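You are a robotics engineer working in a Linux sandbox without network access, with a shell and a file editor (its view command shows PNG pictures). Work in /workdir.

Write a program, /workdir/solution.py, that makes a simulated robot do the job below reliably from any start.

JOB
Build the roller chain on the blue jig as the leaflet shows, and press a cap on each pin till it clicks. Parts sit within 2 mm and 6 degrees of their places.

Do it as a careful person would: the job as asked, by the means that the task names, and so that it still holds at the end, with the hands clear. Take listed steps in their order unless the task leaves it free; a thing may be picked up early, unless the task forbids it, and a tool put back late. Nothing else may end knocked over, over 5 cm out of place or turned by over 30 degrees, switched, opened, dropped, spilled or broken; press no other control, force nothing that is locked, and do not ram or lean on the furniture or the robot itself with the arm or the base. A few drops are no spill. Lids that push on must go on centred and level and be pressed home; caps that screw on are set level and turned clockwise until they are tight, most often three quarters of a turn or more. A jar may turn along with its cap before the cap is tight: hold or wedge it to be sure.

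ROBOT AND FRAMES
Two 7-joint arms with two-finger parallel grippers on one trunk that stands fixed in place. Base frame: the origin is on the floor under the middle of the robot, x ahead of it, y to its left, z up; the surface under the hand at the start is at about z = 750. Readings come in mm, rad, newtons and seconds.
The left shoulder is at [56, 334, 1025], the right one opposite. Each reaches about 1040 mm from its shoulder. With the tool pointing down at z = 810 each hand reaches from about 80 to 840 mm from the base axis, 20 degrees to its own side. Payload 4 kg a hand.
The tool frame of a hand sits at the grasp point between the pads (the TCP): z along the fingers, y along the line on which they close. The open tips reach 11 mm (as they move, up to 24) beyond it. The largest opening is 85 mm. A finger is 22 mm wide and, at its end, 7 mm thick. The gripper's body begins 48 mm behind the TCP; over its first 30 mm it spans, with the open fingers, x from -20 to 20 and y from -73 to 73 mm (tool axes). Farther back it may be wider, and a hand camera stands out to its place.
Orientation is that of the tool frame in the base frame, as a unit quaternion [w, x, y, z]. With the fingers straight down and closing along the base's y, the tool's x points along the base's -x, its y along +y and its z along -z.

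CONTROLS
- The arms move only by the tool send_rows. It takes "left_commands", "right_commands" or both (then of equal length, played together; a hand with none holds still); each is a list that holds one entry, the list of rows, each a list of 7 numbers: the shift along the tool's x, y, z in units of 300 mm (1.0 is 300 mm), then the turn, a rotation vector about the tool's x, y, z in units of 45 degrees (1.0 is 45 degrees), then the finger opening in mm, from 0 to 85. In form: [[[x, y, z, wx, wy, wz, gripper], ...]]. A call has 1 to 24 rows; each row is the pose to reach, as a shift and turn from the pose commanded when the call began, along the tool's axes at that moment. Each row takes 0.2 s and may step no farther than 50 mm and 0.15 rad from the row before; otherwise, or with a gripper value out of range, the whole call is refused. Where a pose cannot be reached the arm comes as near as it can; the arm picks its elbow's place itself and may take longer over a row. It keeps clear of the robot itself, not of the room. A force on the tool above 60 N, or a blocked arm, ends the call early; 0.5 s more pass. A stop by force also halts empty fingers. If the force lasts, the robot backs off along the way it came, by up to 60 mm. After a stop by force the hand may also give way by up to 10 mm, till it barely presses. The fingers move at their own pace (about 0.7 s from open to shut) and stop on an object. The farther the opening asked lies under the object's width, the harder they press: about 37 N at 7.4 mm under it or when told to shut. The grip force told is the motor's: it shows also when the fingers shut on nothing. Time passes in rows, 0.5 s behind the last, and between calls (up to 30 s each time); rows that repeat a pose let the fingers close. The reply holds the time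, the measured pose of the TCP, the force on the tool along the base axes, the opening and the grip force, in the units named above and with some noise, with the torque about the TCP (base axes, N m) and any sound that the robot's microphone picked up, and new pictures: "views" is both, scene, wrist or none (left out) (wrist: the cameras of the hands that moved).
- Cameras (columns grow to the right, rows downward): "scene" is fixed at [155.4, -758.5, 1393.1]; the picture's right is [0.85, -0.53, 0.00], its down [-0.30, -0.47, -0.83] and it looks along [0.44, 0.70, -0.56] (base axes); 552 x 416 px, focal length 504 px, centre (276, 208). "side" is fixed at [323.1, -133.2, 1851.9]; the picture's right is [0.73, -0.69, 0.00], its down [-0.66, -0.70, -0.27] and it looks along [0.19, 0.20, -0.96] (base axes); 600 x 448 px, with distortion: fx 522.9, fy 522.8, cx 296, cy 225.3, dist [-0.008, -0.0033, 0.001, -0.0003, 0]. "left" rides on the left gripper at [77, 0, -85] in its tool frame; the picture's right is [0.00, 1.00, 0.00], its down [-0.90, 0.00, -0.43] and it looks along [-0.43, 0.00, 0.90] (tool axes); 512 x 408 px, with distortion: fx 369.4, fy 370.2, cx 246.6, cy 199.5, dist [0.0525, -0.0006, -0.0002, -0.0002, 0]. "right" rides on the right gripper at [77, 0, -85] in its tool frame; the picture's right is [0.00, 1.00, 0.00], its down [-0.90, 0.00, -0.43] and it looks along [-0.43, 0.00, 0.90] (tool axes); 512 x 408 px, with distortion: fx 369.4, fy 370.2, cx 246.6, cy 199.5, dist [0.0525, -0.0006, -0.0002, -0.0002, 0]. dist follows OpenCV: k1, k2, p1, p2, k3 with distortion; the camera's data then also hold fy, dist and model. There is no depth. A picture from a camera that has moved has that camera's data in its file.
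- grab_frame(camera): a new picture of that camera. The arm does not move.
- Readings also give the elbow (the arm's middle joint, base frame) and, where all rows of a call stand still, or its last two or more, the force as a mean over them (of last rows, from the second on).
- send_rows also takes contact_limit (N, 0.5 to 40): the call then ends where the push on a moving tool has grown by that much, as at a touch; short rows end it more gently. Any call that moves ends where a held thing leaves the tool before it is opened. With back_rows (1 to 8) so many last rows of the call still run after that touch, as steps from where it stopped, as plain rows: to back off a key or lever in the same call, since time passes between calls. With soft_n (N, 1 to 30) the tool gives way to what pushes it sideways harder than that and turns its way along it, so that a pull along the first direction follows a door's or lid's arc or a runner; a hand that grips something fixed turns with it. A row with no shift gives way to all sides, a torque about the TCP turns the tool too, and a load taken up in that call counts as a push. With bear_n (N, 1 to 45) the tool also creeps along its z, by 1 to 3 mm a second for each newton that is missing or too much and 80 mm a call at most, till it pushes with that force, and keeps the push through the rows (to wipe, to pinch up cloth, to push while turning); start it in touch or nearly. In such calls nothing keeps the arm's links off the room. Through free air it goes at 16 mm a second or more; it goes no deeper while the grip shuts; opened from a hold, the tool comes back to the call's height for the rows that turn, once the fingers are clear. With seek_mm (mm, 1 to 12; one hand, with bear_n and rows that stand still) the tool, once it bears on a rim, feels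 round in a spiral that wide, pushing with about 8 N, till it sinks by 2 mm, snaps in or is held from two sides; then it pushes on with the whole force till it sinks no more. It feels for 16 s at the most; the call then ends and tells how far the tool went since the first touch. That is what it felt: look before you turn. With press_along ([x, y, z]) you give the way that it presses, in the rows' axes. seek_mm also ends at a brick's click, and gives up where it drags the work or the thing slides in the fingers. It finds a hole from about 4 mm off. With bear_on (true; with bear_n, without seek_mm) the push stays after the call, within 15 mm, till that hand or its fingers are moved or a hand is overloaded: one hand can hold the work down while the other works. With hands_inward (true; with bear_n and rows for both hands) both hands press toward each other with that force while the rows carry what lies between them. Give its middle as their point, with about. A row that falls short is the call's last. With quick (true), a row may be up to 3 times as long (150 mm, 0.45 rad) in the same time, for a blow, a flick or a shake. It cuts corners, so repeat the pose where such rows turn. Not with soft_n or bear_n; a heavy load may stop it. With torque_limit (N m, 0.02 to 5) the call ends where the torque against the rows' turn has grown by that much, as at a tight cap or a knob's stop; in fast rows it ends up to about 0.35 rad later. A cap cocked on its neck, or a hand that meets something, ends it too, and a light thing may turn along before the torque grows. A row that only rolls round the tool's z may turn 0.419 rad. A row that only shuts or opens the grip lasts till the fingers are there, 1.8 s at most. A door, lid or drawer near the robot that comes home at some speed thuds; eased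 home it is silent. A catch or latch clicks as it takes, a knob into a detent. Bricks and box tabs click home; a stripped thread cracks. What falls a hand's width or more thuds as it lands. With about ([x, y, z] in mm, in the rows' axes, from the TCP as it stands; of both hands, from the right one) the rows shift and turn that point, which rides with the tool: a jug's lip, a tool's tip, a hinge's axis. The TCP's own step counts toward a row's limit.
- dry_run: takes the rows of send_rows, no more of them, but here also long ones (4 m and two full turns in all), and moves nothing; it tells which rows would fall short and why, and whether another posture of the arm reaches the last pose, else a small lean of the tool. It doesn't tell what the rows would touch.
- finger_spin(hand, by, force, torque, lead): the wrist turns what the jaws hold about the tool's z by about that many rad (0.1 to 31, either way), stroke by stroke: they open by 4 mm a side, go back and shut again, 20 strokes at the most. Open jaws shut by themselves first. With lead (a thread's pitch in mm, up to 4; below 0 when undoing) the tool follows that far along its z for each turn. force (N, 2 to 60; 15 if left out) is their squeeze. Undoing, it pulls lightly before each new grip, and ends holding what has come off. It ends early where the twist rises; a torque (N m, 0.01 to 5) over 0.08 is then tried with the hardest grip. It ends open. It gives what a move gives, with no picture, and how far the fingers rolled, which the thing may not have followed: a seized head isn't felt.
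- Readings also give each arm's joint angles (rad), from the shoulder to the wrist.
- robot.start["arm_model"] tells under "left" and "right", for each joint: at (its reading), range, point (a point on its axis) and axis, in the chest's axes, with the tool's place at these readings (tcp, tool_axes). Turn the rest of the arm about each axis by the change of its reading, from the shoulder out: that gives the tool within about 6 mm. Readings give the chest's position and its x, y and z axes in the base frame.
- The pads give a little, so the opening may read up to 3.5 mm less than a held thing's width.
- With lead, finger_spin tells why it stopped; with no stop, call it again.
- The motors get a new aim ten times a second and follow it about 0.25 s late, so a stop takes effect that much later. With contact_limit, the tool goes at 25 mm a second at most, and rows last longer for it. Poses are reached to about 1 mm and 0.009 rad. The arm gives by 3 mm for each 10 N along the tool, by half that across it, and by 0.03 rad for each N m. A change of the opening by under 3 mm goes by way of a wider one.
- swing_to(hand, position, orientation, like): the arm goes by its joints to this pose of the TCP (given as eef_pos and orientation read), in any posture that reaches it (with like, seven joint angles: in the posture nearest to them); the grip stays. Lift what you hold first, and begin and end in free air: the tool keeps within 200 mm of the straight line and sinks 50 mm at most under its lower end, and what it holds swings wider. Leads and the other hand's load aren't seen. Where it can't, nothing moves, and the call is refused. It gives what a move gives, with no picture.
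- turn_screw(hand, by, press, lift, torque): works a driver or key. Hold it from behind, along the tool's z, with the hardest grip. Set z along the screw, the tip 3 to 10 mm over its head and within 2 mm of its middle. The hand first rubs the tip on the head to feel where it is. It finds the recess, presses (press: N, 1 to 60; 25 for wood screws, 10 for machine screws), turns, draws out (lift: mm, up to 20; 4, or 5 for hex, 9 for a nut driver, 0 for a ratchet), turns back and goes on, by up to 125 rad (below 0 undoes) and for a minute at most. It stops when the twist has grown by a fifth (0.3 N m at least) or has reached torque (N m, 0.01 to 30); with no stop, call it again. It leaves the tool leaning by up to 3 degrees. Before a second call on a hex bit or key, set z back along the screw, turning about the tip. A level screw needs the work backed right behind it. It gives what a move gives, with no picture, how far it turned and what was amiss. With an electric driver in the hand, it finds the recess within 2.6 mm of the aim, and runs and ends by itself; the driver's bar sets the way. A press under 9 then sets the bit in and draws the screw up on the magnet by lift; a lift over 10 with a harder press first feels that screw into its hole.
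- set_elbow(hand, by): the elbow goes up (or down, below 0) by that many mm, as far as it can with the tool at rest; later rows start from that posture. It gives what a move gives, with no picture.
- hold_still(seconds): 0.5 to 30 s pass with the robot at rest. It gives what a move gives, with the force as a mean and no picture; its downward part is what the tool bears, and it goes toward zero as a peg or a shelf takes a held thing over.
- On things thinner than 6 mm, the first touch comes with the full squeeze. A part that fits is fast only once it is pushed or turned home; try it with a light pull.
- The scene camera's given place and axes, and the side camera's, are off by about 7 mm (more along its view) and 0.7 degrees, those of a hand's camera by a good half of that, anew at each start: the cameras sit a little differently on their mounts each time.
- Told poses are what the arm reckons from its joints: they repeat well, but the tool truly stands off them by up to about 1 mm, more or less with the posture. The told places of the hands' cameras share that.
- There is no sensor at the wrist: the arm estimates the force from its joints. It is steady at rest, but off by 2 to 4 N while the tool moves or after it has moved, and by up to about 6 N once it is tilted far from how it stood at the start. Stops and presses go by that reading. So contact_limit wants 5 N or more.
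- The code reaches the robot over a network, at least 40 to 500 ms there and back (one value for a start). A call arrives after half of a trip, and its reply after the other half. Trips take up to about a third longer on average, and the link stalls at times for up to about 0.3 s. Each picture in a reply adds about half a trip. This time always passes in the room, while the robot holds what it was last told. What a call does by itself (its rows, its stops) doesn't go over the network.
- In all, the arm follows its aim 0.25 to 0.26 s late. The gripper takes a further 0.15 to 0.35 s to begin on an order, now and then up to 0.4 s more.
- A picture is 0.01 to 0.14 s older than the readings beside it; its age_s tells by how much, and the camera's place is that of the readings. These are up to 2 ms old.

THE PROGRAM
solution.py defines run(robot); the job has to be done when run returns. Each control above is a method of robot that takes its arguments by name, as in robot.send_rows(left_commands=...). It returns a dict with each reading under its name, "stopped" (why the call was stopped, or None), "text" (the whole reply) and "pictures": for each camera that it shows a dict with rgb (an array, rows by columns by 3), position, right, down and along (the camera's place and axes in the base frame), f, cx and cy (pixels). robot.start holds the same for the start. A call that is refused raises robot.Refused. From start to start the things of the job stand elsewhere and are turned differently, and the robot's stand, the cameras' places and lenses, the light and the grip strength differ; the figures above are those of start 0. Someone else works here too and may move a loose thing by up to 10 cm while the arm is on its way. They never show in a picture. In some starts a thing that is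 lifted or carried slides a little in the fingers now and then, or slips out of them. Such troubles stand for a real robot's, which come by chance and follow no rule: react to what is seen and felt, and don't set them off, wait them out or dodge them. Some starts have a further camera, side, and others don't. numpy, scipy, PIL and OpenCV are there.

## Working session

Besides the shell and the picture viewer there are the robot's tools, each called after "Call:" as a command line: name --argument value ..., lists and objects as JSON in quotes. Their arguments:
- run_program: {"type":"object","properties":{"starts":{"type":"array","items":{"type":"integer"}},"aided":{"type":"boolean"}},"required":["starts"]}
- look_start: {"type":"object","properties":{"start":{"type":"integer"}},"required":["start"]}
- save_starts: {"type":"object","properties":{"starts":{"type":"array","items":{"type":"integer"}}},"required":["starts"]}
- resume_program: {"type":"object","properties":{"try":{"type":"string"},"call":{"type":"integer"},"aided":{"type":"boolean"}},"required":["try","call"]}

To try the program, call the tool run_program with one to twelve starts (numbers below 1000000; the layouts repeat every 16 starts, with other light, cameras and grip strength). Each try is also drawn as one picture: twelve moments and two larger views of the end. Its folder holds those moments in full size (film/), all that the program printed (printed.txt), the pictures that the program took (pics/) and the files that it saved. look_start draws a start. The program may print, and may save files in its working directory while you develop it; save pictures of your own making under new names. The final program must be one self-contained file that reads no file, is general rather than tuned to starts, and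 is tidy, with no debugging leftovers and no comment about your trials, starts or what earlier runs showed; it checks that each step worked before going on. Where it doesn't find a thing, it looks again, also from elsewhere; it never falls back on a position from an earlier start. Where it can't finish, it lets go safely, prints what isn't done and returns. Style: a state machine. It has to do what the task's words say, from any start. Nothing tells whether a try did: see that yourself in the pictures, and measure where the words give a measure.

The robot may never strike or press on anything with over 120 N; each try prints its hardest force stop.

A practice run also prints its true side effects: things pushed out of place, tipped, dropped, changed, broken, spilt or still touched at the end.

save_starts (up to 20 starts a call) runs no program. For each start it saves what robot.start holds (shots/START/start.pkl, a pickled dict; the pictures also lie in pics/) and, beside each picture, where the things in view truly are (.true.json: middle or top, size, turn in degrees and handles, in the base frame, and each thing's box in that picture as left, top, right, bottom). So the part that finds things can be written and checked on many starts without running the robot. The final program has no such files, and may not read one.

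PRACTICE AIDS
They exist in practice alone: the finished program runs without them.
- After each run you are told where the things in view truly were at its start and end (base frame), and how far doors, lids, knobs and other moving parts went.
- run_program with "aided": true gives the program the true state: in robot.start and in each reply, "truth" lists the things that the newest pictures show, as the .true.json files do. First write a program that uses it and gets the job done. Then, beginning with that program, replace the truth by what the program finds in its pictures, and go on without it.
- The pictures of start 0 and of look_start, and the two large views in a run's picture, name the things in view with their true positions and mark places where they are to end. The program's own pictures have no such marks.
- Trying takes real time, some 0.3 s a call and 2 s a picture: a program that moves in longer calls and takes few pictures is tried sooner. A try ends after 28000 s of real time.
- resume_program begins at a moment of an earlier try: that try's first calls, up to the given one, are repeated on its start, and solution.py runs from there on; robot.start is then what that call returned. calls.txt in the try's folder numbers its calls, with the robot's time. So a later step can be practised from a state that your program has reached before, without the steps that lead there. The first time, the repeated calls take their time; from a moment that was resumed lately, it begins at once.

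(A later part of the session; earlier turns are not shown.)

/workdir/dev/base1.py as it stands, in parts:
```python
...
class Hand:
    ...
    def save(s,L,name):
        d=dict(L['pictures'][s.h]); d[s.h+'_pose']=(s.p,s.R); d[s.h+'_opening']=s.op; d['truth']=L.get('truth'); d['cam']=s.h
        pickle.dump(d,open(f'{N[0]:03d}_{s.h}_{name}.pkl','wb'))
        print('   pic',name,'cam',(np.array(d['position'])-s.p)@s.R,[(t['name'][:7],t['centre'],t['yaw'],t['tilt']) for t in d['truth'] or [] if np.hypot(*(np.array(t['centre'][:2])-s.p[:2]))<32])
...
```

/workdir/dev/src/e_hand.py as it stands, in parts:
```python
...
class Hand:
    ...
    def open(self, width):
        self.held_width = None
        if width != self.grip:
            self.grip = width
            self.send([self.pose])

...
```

Call:
run_program --starts '[0,7,10,12,13,15]' --aided true

```text
start 0: the program ran to its end; ended at 753 s after 405 calls; force stops 0; side effects: none; picture: runs/020_start0/film.png
truly, at the start (base frame, mm): chain pin middle [544.0, 379.0, 774.0], turned -107.0 degrees; outer plate middle [637.0, -195.0, 770.0], turned 10.0 degrees; chain pin middle [797.0, 142.0, 774.0], turned 79.0 degrees; outer plate middle [647.0, -248.0, 770.0], turned 10.0 degrees; chain pin middle [717.0, 266.0, 774.0], turned 118.0 degrees; outer plate middle [657.0, -301.0, 770.0], turned 10.0 degrees; chain pin middle [774.0, 9.0, 774.0], turned -17.0 degrees; outer plate middle [666.0, -354.0, 770.0], turned 10.0 degrees; roller link middle [425.0, 152.0, 765.0], turned 74.0 degrees; roller link middle [749.0, 76.0, 765.0], turned -99.0 degrees; roller link middle [736.0, -174.0, 765.0], turned 78.0 degrees; retaining cap middle [720.0, 218.0, 755.0], turned 159.0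 degrees; retaining cap middle [724.0, 162.0, 755.0], turned -104.0 degrees; retaining cap middle [593.0, -445.0, 755.0], turned 119.0 degrees; retaining cap middle [529.0, -300.0, 755.0], turned -139.0 degrees; pin stand middle [600.0, 310.0, 763.0], turned -90.0 degrees
truly, at the end (base frame, mm): chain pin middle [640.0, -65.0, 786.0], turned -141.0 degrees; outer plate middle [640.0, -40.0, 768.0], turned 90.0 degrees; chain pin middle [640.0, 85.0, 786.0], turned 80.0 degrees; outer plate middle [640.0, -40.0, 803.0], turned 90.0 degrees; chain pin middle [640.0, 35.0, 786.0], turned 118.0 degrees; outer plate middle [640.0, 60.0, 768.0], turned 90.0 degrees; chain pin middle [640.0, -15.0, 786.0], turned -18.0 degrees; outer plate middle [640.0, 60.0, 803.0], turned 90.0 degrees; roller link middle [640.0, 110.0, 786.0], turned 90.0 degrees; roller link middle [640.0, 10.0, 786.0], turned 90.0 degrees; roller link middle [640.0, -90.0, 786.0], turned 90.0 degrees; retaining cap middle [640.0, 35.0, 811.0], turned 158.0 degrees; retaining cap middle [640.0, 85.0, 811.0], turned -104.0 degrees; retaining cap middle [640.0, -15.0, 811.0], turned 134.0 degrees; retaining cap middle [640.0, -65.0, 811.0], turned -139.0 degrees; vee block middle [400.0, -650.0, 771.0], turned 0.0 degrees
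The chain is built and all four caps have clicked.

start 7: the program ran to its end; ended at 1263 s after 692 calls; force stops 0; side effects: none; picture: runs/020_start7/film.png
truly, at the start (base frame, mm): chain pin middle [547.0, 236.0, 774.0], turned -116.0 degrees; outer plate middle [538.0, -218.0, 770.0], turned 21.0 degrees; chain pin middle [707.0, 146.0, 774.0], turned -72.0 degrees; outer plate middle [557.0, -269.0, 770.0], turned 21.0 degrees; chain pin middle [586.0, 76.0, 774.0], turned -39.0 degrees; outer plate middle [576.0, -319.0, 770.0], turned 21.0 degrees; chain pin middle [509.0, 90.0, 774.0], turned -157.0 degrees; outer plate middle [595.0, -370.0, 770.0], turned 21.0 degrees; roller link middle [763.0, 414.0, 765.0], turned -8.0 degrees; roller link middle [684.0, 349.0, 765.0], turned 100.0 degrees; roller link middle [736.0, 247.0, 765.0], turned 123.0 degrees; retaining cap middle [738.0, -93.0, 755.0], turned -131.0 degrees; retaining cap middle [537.0, 29.0, 755.0], turned -74.0 degrees; retaining cap middle [582.0, -92.0, 755.0], turned 138.0 degrees; retaining cap middle [740.0, -6.0, 755.0], turned -75.0 degrees; pin stand middle [600.0, 260.0, 763.0], turned -90.0 degrees
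truly, at the end (base frame, mm): chain pin middle [640.0, -15.0, 786.0], turned -116.0 degrees; outer plate middle [640.0, -90.0, 768.0], turned 90.0 degrees; chain pin middle [640.0, 35.0, 786.0], turned -73.0 degrees; outer plate middle [641.0, 10.0, 768.0], turned 90.0 degrees; chain pin middle [640.0, -65.0, 786.0], turned -7.0 degrees; outer plate middle [640.0, -90.0, 803.0], turned 90.0 degrees; chain pin middle [640.0, -115.0, 786.0], turned -156.0 degrees; outer plate middle [640.0, 10.0, 803.0], turned 90.0 degrees; roller link middle [640.0, -140.0, 786.0], turned -90.0 degrees; roller link middle [640.0, -40.0, 786.0], turned 90.0 degrees; roller link middle [640.0, 60.0, 786.0], turned 90.0 degrees; retaining cap middle [640.0, 35.0, 811.0], turned -57.0 degrees; retaining cap middle [640.0, -65.0, 811.0], turned -79.0 degrees; retaining cap middle [640.0, -115.0, 811.0], turned 126.0 degrees; retaining cap middle [640.0, -15.0, 811.0], turned -82.0 degrees; vee block middle [400.0, -700.0, 771.0], turned 0.0 degrees
The chain is built and all four caps have clicked.

start 10: the program ran to its end; ended at 1750 s after 847 calls; force stops 0; side effects: none; picture: runs/020_start10/film.png
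truly, at the start (base frame, mm): chain pin middle [489.0, 319.0, 774.0], turned -141.0 degrees; outer plate middle [505.0, -191.0, 770.0], turned -9.0 degrees; chain pin middle [534.0, 323.0, 774.0], turned 170.0 degrees; outer plate middle [496.0, -244.0, 770.0], turned -9.0 degrees; chain pin middle [495.0, 255.0, 774.0], turned -152.0 degrees; outer plate middle [487.0, -298.0, 770.0], turned -9.0 degrees; chain pin middle [568.0, 231.0, 788.0], turned 74.0 degrees; outer plate middle [479.0, -351.0, 770.0], turned -9.0 degrees; roller link middle [387.0, -73.0, 765.0], turned 61.0 degrees; roller link middle [662.0, 239.0, 765.0], turned -67.0 degrees; roller link middle [643.0, -331.0, 765.0], turned -130.0 degrees; retaining cap middle [710.0, -392.0, 755.0], turned 49.0 degrees; retaining cap middle [489.0, 5.0, 755.0], turned -21.0 degrees; retaining cap middle [739.0, -189.0, 755.0], turned 42.0 degrees; retaining cap middle [675.0, -235.0, 755.0], turned -117.0 degrees; plate rest middle [492.0, -271.0, 759.0], turned -99.0 degrees
truly, at the end (base frame, mm): chain pin middle [590.0, -165.0, 786.0], turned -178.0 degrees; outer plate middle [590.0, -39.0, 768.0], turned 90.0 degrees; chain pin middle [590.0, -115.0, 786.0], turned 155.0 degrees; outer plate middle [590.0, -40.0, 803.0], turned 90.0 degrees; chain pin middle [590.0, -65.0, 786.0], turned -151.0 degrees; outer plate middle [590.0, -140.0, 768.0], turned 90.0 degrees; chain pin middle [590.0, -15.0, 786.0], turned 75.0 degrees; outer plate middle [590.0, -140.0, 803.0], turned 90.0 degrees; roller link middle [590.0, 10.0, 786.0], turned 90.0 degrees; roller link middle [590.0, -190.0, 786.0], turned -90.0 degrees; roller link middle [590.0, -90.0, 786.0], turned -90.0 degrees; retaining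 cap middle [590.0, -65.0, 811.0], turned 156.0 degrees; retaining cap middle [590.0, -15.0, 811.0], turned -41.0 degrees; retaining cap middle [590.0, -115.0, 811.0], turned 87.0 degrees; retaining cap middle [590.0, -165.0, 811.0], turned 66.0 degrees; plate rest middle [492.0, -271.0, 759.0], turned -99.0 degrees
The chain is built and all four caps have clicked.

start 12: the program ran to its end; ended at 2471 s after 1053 calls; force stops 0; side effects: none; picture: runs/020_start12/film.png
truly, at the start (base frame, mm): chain pin middle [708.0, 215.0, 774.0], turned -4.0 degrees; outer plate middle [442.0, -326.0, 770.0], turned -24.0 degrees; chain pin middle [538.0, -2.0, 786.0], turned -3.0 degrees; outer plate middle [420.0, -375.0, 770.0], turned -24.0 degrees; chain pin middle [544.0, -50.0, 786.0], turned -132.0 degrees; outer plate middle [399.0, -425.0, 770.0], turned -24.0 degrees; chain pin middle [427.0, -73.0, 774.0], turned 85.0 degrees; outer plate middle [377.0, -474.0, 770.0], turned -24.0 degrees; roller link middle [586.0, 156.0, 765.0], turned -125.0 degrees; roller link middle [338.0, 10.0, 765.0], turned -164.0 degrees; roller link middle [634.0, -22.0, 765.0], turned 95.0 degrees; retaining cap middle [640.0, -135.0, 755.0], turned 31.0 degrees; retaining cap middle [428.0, 83.0, 755.0], turned 115.0 degrees; retaining cap middle [669.0, -373.0, 755.0], turned -139.0 degrees; retaining cap middle [622.0, -304.0, 755.0], turned -117.0 degrees; pin stand middle [500.0, 210.0, 763.0], turned -90.0 degrees
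truly, at the end (base frame, mm): chain pin middle [540.0, -15.0, 786.0], turned -4.0 degrees; outer plate middle [540.0, -140.0, 768.0], turned 91.0 degrees; chain pin middle [540.0, -115.0, 786.0], turned 96.0 degrees; outer plate middle [540.0, -40.0, 768.0], turned 90.0 degrees; chain pin middle [540.0, -65.0, 786.0], turned -131.0 degrees; outer plate middle [540.0, -40.0, 803.0], turned 90.0 degrees; chain pin middle [540.0, -165.0, 786.0], turned 153.0 degrees; outer plate middle [540.0, -140.0, 803.0], turned 90.0 degrees; roller link middle [540.0, 10.0, 786.0], turned 90.0 degrees; roller link middle [540.0, -90.0, 786.0], turned 90.0 degrees; roller link middle [540.0, -189.0, 786.0], turned -90.0 degrees; retaining cap middle [540.0, -165.0, 811.0], turned 30.0 degrees; retaining cap middle [512.0, 42.0, 767.0], turned -136.0 degrees; retaining cap middle [669.0, -373.0, 755.0], turned -139.0 degrees; retaining cap middle [622.0, -304.0, 755.0], turned -117.0 degrees; plate rest middle [409.0, -400.0, 759.0], turned -114.0 degrees
Not done: cap 2, cap 3, cap 4

start 13: the program ran to its end; ended at 1434 s after 906 calls; force stops 0; side effects: none; picture: runs/020_start13/film.png
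truly, at the start (base frame, mm): chain pin middle [623.0, 394.0, 774.0], turned 70.0 degrees; outer plate middle [537.0, -280.0, 770.0], turned 10.0 degrees; chain pin middle [479.0, 222.0, 774.0], turned 120.0 degrees; outer plate middle [547.0, -333.0, 770.0], turned 10.0 degrees; chain pin middle [608.0, -59.0, 786.0], turned -91.0 degrees; outer plate middle [556.0, -386.0, 770.0], turned 10.0 degrees; chain pin middle [545.0, 377.0, 774.0], turned 154.0 degrees; outer plate middle [565.0, -439.0, 770.0], turned 10.0 degrees; roller link middle [622.0, 241.0, 765.0], turned 59.0 degrees; roller link middle [701.0, 308.0, 765.0], turned -68.0 degrees; roller link middle [684.0, -184.0, 765.0], turned 45.0 degrees; retaining cap middle [765.0, -148.0, 755.0], turned -30.0 degrees; retaining cap middle [405.0, -337.0, 755.0], turned -131.0 degrees; retaining cap middle [778.0, -267.0, 755.0], turned -112.0 degrees; retaining cap middle [647.0, -257.0, 755.0], turned 125.0 degrees; pin stand middle [550.0, 260.0, 763.0], turned -90.0 degrees
truly, at the end (base frame, mm): chain pin middle [590.0, -115.0, 786.0], turned 41.0 degrees; outer plate middle [590.0, -90.0, 803.0], turned 90.0 degrees; chain pin middle [590.0, 35.0, 786.0], turned 121.0 degrees; outer plate middle [590.0, 10.0, 768.0], turned 90.0 degrees; chain pin middle [590.0, -15.0, 786.0], turned -89.0 degrees; outer plate middle [590.0, 10.0, 803.0], turned 90.0 degrees; chain pin middle [590.0, -65.0, 786.0], turned 154.0 degrees; outer plate middle [590.0, -90.0, 768.0], turned 90.0 degrees; roller link middle [590.0, 60.0, 786.0], turned -90.0 degrees; roller link middle [590.0, -140.0, 786.0], turned -90.0 degrees; roller link middle [590.0, -40.0, 786.0], turned 90.0 degrees; retaining cap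 middle [590.0, -115.0, 811.0], turned 44.0 degrees; retaining cap middle [590.0, -15.0, 811.0], turned 136.0 degrees; retaining cap middle [590.0, 35.0, 811.0], turned 25.0 degrees; retaining cap middle [590.0, -65.0, 811.0], turned 123.0 degrees; plate rest middle [551.0, -360.0, 759.0], turned -80.0 degrees
The chain is built and all four caps have clicked.

start 15: the program ran to its end; ended at 266 s after 152 calls; force stops 0; side effects: none; picture: runs/020_start15/film.png
truly, at the start (base frame, mm): chain pin middle [772.0, 251.0, 774.0], turned 39.0 degrees; outer plate middle [572.0, -234.0, 770.0], turned 3.0 degrees; chain pin middle [498.0, 184.0, 774.0], turned 46.0 degrees; outer plate middle [575.0, -288.0, 770.0], turned 3.0 degrees; chain pin middle [572.0, 39.0, 786.0], turned 30.0 degrees; outer plate middle [578.0, -342.0, 770.0], turned 3.0 degrees; chain pin middle [516.0, -19.0, 774.0], turned 133.0 degrees; outer plate middle [581.0, -396.0, 770.0], turned 3.0 degrees; roller link middle [626.0, 371.0, 765.0], turned -92.0 degrees; roller link middle [426.0, 185.0, 765.0], turned 59.0 degrees; roller link middle [663.0, 86.0, 765.0], turned -1.0 degrees; retaining cap middle [516.0, -148.0, 755.0], turned 52.0 degrees; retaining cap middle [711.0, -51.0, 755.0], turned 179.0 degrees; retaining cap middle [465.0, -346.0, 755.0], turned -17.0 degrees; retaining cap middle [412.0, -239.0, 755.0], turned -104.0 degrees; pin stand middle [550.0, 310.0, 763.0], turned -90.0 degrees
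truly, at the end (base frame, mm): chain pin middle [590.0, 85.0, 786.0], turned 39.0 degrees; outer plate middle [576.0, -186.0, 752.0], turned 25.0 degrees; chain pin middle [590.0, -15.0, 786.0], turned 46.0 degrees; outer plate middle [575.0, -288.0, 770.0], turned 3.0 degrees; chain pin middle [590.0, 35.0, 786.0], turned 30.0 degrees; outer plate middle [578.0, -342.0, 770.0], turned 3.0 degrees; chain pin middle [590.0, -65.0, 786.0], turned 128.0 degrees; outer plate middle [581.0, -396.0, 770.0], turned 3.0 degrees; roller link middle [626.0, 371.0, 765.0], turned -92.0 degrees; roller link middle [426.0, 185.0, 765.0], turned 59.0 degrees; roller link middle [663.0, 86.0, 765.0], turned -1.0 degrees; retaining cap middle [516.0, -148.0, 755.0], turned 52.0 degrees; retaining cap middle [711.0, -51.0, 755.0], turned 179.0 degrees; retaining cap middle [465.0, -346.0, 755.0], turned -17.0 degrees; retaining cap middle [412.0, -239.0, 755.0], turned -104.0 degrees; plate rest middle [577.0, -315.0, 759.0], turned -87.0 degrees
                                        ~~~~^^^^^^^^^^^^
  File "solution.py", line 893, in update
    again = self.refined(part, views) if any(view.looks_down_on(part.pose.pos) for view in views) else None
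            ~~~~~~~~~~~~^^^^^^^^^^^^^
  File "solution.py", line 852, in refined
    level = right_way_round(level, views, others)
  File "solution.py", line 710, in right_way_round
    reverse.credit = max(credit(reverse, views, others), cap.credit)
                     ~~~^^^^^^^^^^^^^^^^^^^^^^^^^^^^^^^^^^^^^^^^^^^^
TypeError: '<' not supported between instances of 'float' and 'NoneType'
```

```bash
cd /workdir/dev; python3 ev.py 020_start12 0 10000 210 | grep -vE "DROP[0-9]+ [0-9]+u \+\S+ T\S+$" | cut -c1-210 | head -60
```

```text
39 LOOK pin[544,-50,786]t0c0.53 l c0.0 43u
43 LOOK pin[544,-50,786]t0c0.41 l c0.1 47u
111 LOOK pin[489,-30,770]t94c0.60 l c36.0 116u G11.9 SET_DOWN
122 LOOK pin[661,-204,785]t0c0.60 r c0.0 132u DROP23 143u +pin[590,-182,774]t0c0.49 T[591,-181,774]y156t0 145u 147u 149u
149 LOOK pin[591,-182,774]t0c0.56 r c0.0 153u DROP26 164u +pin[558,-171,786]t0c0.51 T[557,-170,786]y154t0 166u 168u 170u
170 LOOK pin[558,-171,786]t0c0.71 r c0.0 174u G11.9 seek ok
209 LOOK pin[618,2,758]t94c0.72 l c111.6 DRAG 213u
213 LOOK pin[613,4,758]t94c0.73 r c83.9 DRAG 218u
218 LOOK pin[613,3,758]t94c0.52 l c75.8 DRAG 223u
223 LOOK pin[614,6,758]t94c0.40 l c84.2 DRAG 227u DRAG[30,52] 237u -link[633,-18,765]t0c0.33 +link[640,-18,765]t0c0.58 +pin[617,4,758]t94c0.80 T[617,4,757]y-178t93
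237 LOOK pin[617,4,758]t94c0.80 l c19.0 DRAG 242u DRAG[0,30] 251u +pin[611,5,758]t94c0.73 T[611,5,757]y-175t93
251 LOOK pin[611,5,758]t94c0.73 r c17.3 DRAG 256u DRAG[-8,-29] 265u +pin[612,-3,758]t94c0.69 T[611,-4,757]y-172t93
265 LOOK pin[612,-3,758]t94c0.69 l c17.4 DRAG 270u DRAG[0,90] 280u +pin[605,-2,758]t94c0.78 T[603,-3,757]y-14t93
280 LOOK pin[605,-2,758]t94c0.78 r c17.0 DRAG 285u DRAG[0,-60] 294u +pin[598,-43,758]t94c0.75 T[598,-44,757]y-11t93
294 LOOK pin[598,-43,758]t94c0.75 r c16.4 DRAG 299u DRAG[16,-58] 308u 310u 312u +pin[608,-60,758]t94c0.54 T[608,-65,770]y75t50 314u
314 LOOK pin[608,-60,758]t94c0.54 r c69.0 318u -pin[616,-56,758]t94c0.00 320u +pin[615,-69,758]t94c0.68
320 LOOK pin[615,-69,758]t94c0.68 r c23.4 DRAG 325u -pin[617,-80,758]t94c0.00 328u +pin[614,-68,758]t94c0.56
328 LOOK pin[614,-68,758]t94c0.56 r c18.2 DRAG 332u -pin[612,-62,758]t94c0.17 334u +pin[615,-70,758]t94c0.66
334 LOOK pin[615,-70,758]t94c0.66 r c18.2 DRAG 338u -pin[614,-79,758]t94c0.00 340u +pin[615,-69,758]t94c0.65
340 LOOK pin[615,-69,758]t94c0.65 r c23.5 DRAG 345u -pin[624,-75,758]t94c0.00 348u 350u 352u 354u SEARCH 356u +pin[614,-68,758]t94c0.51
356 LOOK pin[614,-68,758]t94c0.51 r c18.2 DRAG 360u -pin[612,-62,758]t94c0.19 362u +pin[615,-69,758]t94c0.68
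362 LOOK pin[615,-69,758]t94c0.68 r c18.2 DRAG 366u -pin[614,-79,758]t94c0.00 368u +pin[615,-69,758]t94c0.69
368 LOOK pin[615,-69,758]t94c0.69 r c23.5 DRAG 373u -pin[624,-76,758]t94c0.00 376u 378u 380u 382u SEARCH 384u +pin[614,-68,758]t94c0.51
384 LOOK pin[614,-68,758]t94c0.51 r c18.2 DRAG 388u -pin[612,-63,758]t94c0.20 390u +pin[615,-70,758]t94c0.62
390 LOOK pin[615,-70,758]t94c0.62 r c23.5 DRAG 395u -pin[624,-75,758]t94c0.00 398u +pin[615,-68,758]t94c0.67
398 LOOK pin[615,-68,758]t94c0.67 r c16.8 DRAG 403u -pin[623,-77,758]t94c0.00 406u 408u 410u 412u SEARCH 414u +pin[614,-67,758]t94c0.55
414 LOOK pin[614,-67,758]t94c0.55 r c22.6 DRAG 418u -pin[605,-58,758]t94c0.01 +pin[594,-60,758]t94c0.46
418 LOOK pin[594,-60,758]t94c0.46 r c20.1 DRAG 422u -pin[584,-61,758]t94c0.18 424u +pin[614,-70,758]t94c0.63
424 LOOK pin[614,-70,758]t94c0.63 r c18.2 DRAG 428u -pin[613,-80,758]t94c0.00 430u +pin[614,-69,758]t94c0.66
430 LOOK pin[614,-69,758]t94c0.66 r c23.4 DRAG 435u -pin[616,-75,758]t94c0.00 438u 440u 442u 444u SEARCH 446u +pin[615,-67,758]t94c0.51
446 LOOK pin[615,-67,758]t94c0.51 r c16.8 DRAG 451u -pin[622,-75,758]t94c0.00 454u +pin[615,-68,758]t94c0.66
454 LOOK pin[615,-68,758]t94c0.66 r c23.5 DRAG 459u -pin[606,-60,758]t94c0.04 462u +pin[616,-70,758]t94c0.63
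462 LOOK pin[616,-70,758]t94c0.63 r c18.2 DRAG 466u -pin[614,-78,758]t94c0.00 468u +pin[615,-68,758]t94c0.64
468 LOOK pin[615,-68,758]t94c0.64 r c16.8 DRAG 473u -pin[615,-75,758]t94c0.00 476u +pin[615,-69,758]t94c0.67
476 LOOK pin[615,-69,758]t94c0.67 r c23.5 DRAG 481u -pin[606,-59,758]t94c0.04 484u +pin[615,-69,758]t94c0.66
484 LOOK pin[615,-69,758]t94c0.66 r c23.4 DRAG 489u -pin[609,-69,758]t94c0.00 492u +pin[615,-69,758]t94c0.63
492 LOOK pin[615,-69,758]t94c0.63 r c18.2 DRAG 496u -pin[613,-63,758]t94c0.19 498u +pin[615,-69,758]t94c0.69
498 LOOK pin[615,-69,758]t94c0.69 r c18.2 DRAG 502u -pin[614,-79,758]t94c0.00 504u +pin[614,-68,758]t94c0.67
504 LOOK pin[614,-68,758]t94c0.67 r c23.4 DRAG 509u -pin[606,-60,758]t94c0.03 512u +pin[615,-69,758]t94c0.62
512 LOOK pin[615,-69,758]t94c0.62 r c18.2 DRAG 516u -pin[613,-79,758]t94c0.00 518u +pin[616,-68,758]t94c0.64
518 LOOK pin[616,-68,758]t94c0.64 r c16.8 DRAG 523u -pin[617,-78,758]t94c0.00 526u +pin[614,-69,758]t94c0.67
526 LOOK pin[614,-69,758]t94c0.67 r c18.2 DRAG 530u -pin[612,-62,758]t94c0.25 532u +pin[615,-69,758]t94c0.66
532 LOOK pin[615,-69,758]t94c0.66 r c18.2 DRAG 536u -pin[611,-65,758]t94c0.07 538u +pin[615,-68,758]t94c0.62
538 LOOK pin[615,-68,758]t94c0.62 r c16.8 DRAG 543u -pin[617,-79,758]t94c0.00 546u 548u 550u +pin[608,-61,758]t94c0.50 553u
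553 LOOK pin[608,-61,758]t94c0.50 r c69.0 557u -pin[613,-57,758]t94c0.00 559u +pin[616,-69,758]t94c0.68
559 LOOK pin[616,-69,758]t94c0.68 r c18.2 DRAG 563u -pin[614,-79,758]t94c0.00 565u 567u 569u +pin[608,-61,758]t94c0.52 571u
571 LOOK pin[608,-61,758]t94c0.52 r c69.0 575u MISSGRIP
575 LOOK pin[608,-61,758]t94c0.52 r c69.0 586u -pin[614,-57,758]t94c0.04 +pin[610,-51,758]t94c0.68 T[609,-52,757]y169t94
586 LOOK pin[610,-51,758]t94c0.68 r c25.8 DRAG 590u DRAG[0,-60] 598u +pin[608,-52,758]t94c0.62 T[608,-52,757]y165t93
598 LOOK pin[608,-52,758]t94c0.62 l c25.0 DRAG 603u DRAG[-8,29] 613u +pin[587,-46,770]t94c0.76 T[593,-43,757]y-28t93
613 LOOK pin[587,-46,770]t94c0.76 l c35.2 617u
617 LOOK pin[595,-37,770]t94c0.82 r c71.7 622u
622 LOOK pin[594,-42,758]t94c0.84 l c25.4 DRAG 627u DRAG[16,58] 636u +pin[591,-24,758]t94c0.80 T[591,-24,757]y-1t93
636 LOOK pin[591,-24,758]t94c0.80 l c29.4 DRAG 641u DRAG[0,90] 651u +pin[597,-19,758]t94c0.70 T[597,-19,757]y6t93
684 LOOK pin[604,-69,758]t94c0.80 r c71.3 689u G11.9 SET_DOWN
695 LOOK pin[418,-64,755]t94c0.84 l c38.5 702u G11.9 SET_DOWN
747 LOOK plate[460,-266,752]t0c0.79 r c1.7 751u MISSGRIP
751 LOOK plate[460,-266,752]t0c0.59 r c1.5 761u -plate[459,-267,752]t0c0.03 +plate[443,-200,752]t0c0.68 T[442,-200,752]y4t0
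848 LOOK link[414,-77,763]t90c0.58 r c32.9 852u -link[414,-77,763]t90c0.58 +link[414,-76,762]t90c0.68
852 LOOK link[414,-76,762]t90c0.68 r c32.7 856u G75.9 SET_DOWN
```

```bash
cd /workdir/dev; export OMP_NUM_THREADS=1 OPENBLAS_NUM_THREADS=1; python3 ev.py 020_start12 186 212 200; cat show.py; python3 show.py 020_start12:212,237,265,308,312,318,320,325,598
```

```text
 ok
209 LOOK pin[618,2,758]t94c0.72 l c111.6 DRAG
from lib import *
ims=[]
for a in sys.argv[1:]:
    r,ns=a.split(':')
    for n in ns.split(','):
        v=pk(r,int(n)); K=known(v); ims.append(draw(v,[t for t in K if not t.built and t.shape is not JIG],1,K))
sheet(ims,3)Traceback (most recent call last):
  File "/workdir/dev/show.py", line 6, in <module>
    v=pk(r,int(n)); K=known(v); ims.append(draw(v,[t for t in K if not t.built and t.shape is not JIG],1,K))
  File "/workdir/dev/lib.py", line 47, in pk
    def pk(run,n): return dv(glob.glob(HERE+f'/../runs/{run}/{n:03d}_*.pkl')[0])
                             ~~~~~~~~~~~~~~~~~~~~~~~~~~~~~~~~~~~~~~~~~~~~~~~^^^
IndexError: list index out of range
```

View /workdir/pics/a.png

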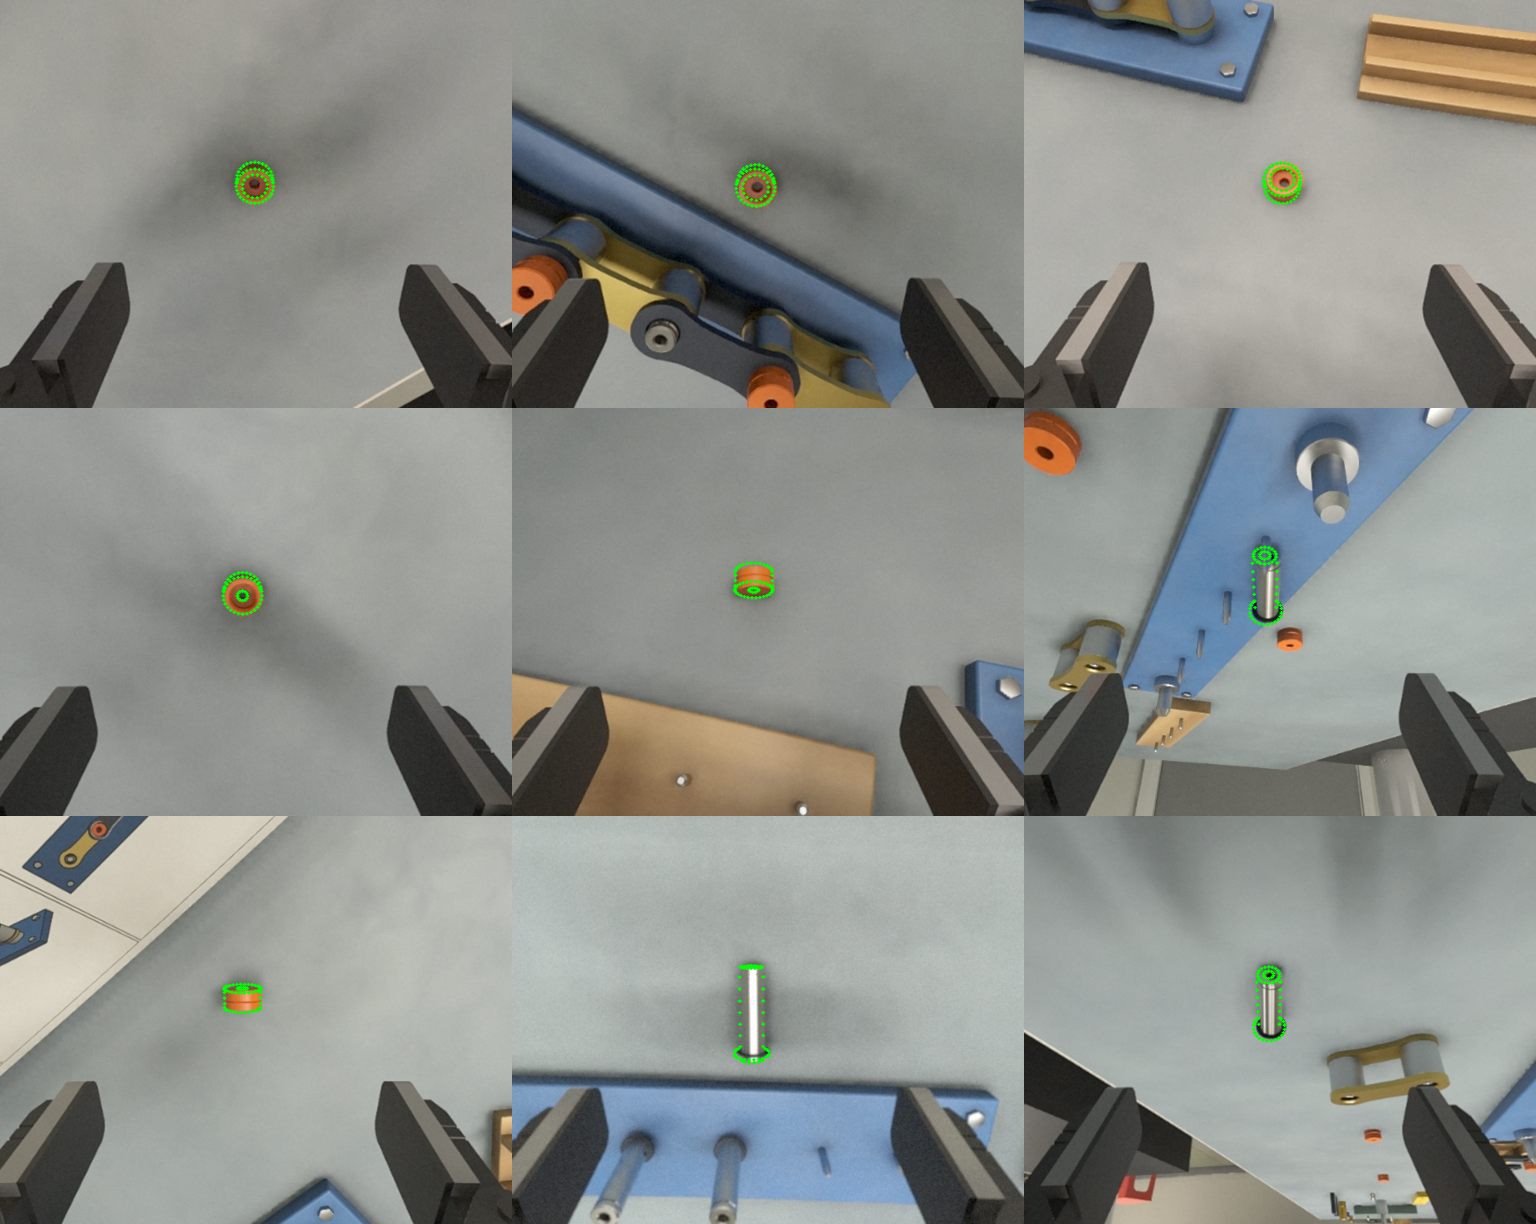

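```bash
cd /workdir/dev; export OMP_NUM_THREADS=1 OPENBLAS_NUM_THREADS=1; python3 ev.py 020_start12 170 208 200; python3 show.py 020_start12:213,242,270,299,318,325 && python3 -c "
from PIL import Image; i=Image.open('/workdir/pics/a.png'); i.resize((1200,638)).save('/workdir/pics/a.png')"
```

```text
170 LOOK pin[558,-171,786]t0c0.71 r c0.0 174u G11.9 seek ok
189 LOOK pin[709,215,774]t0c0.45 l c0.6 195u G11.9
```

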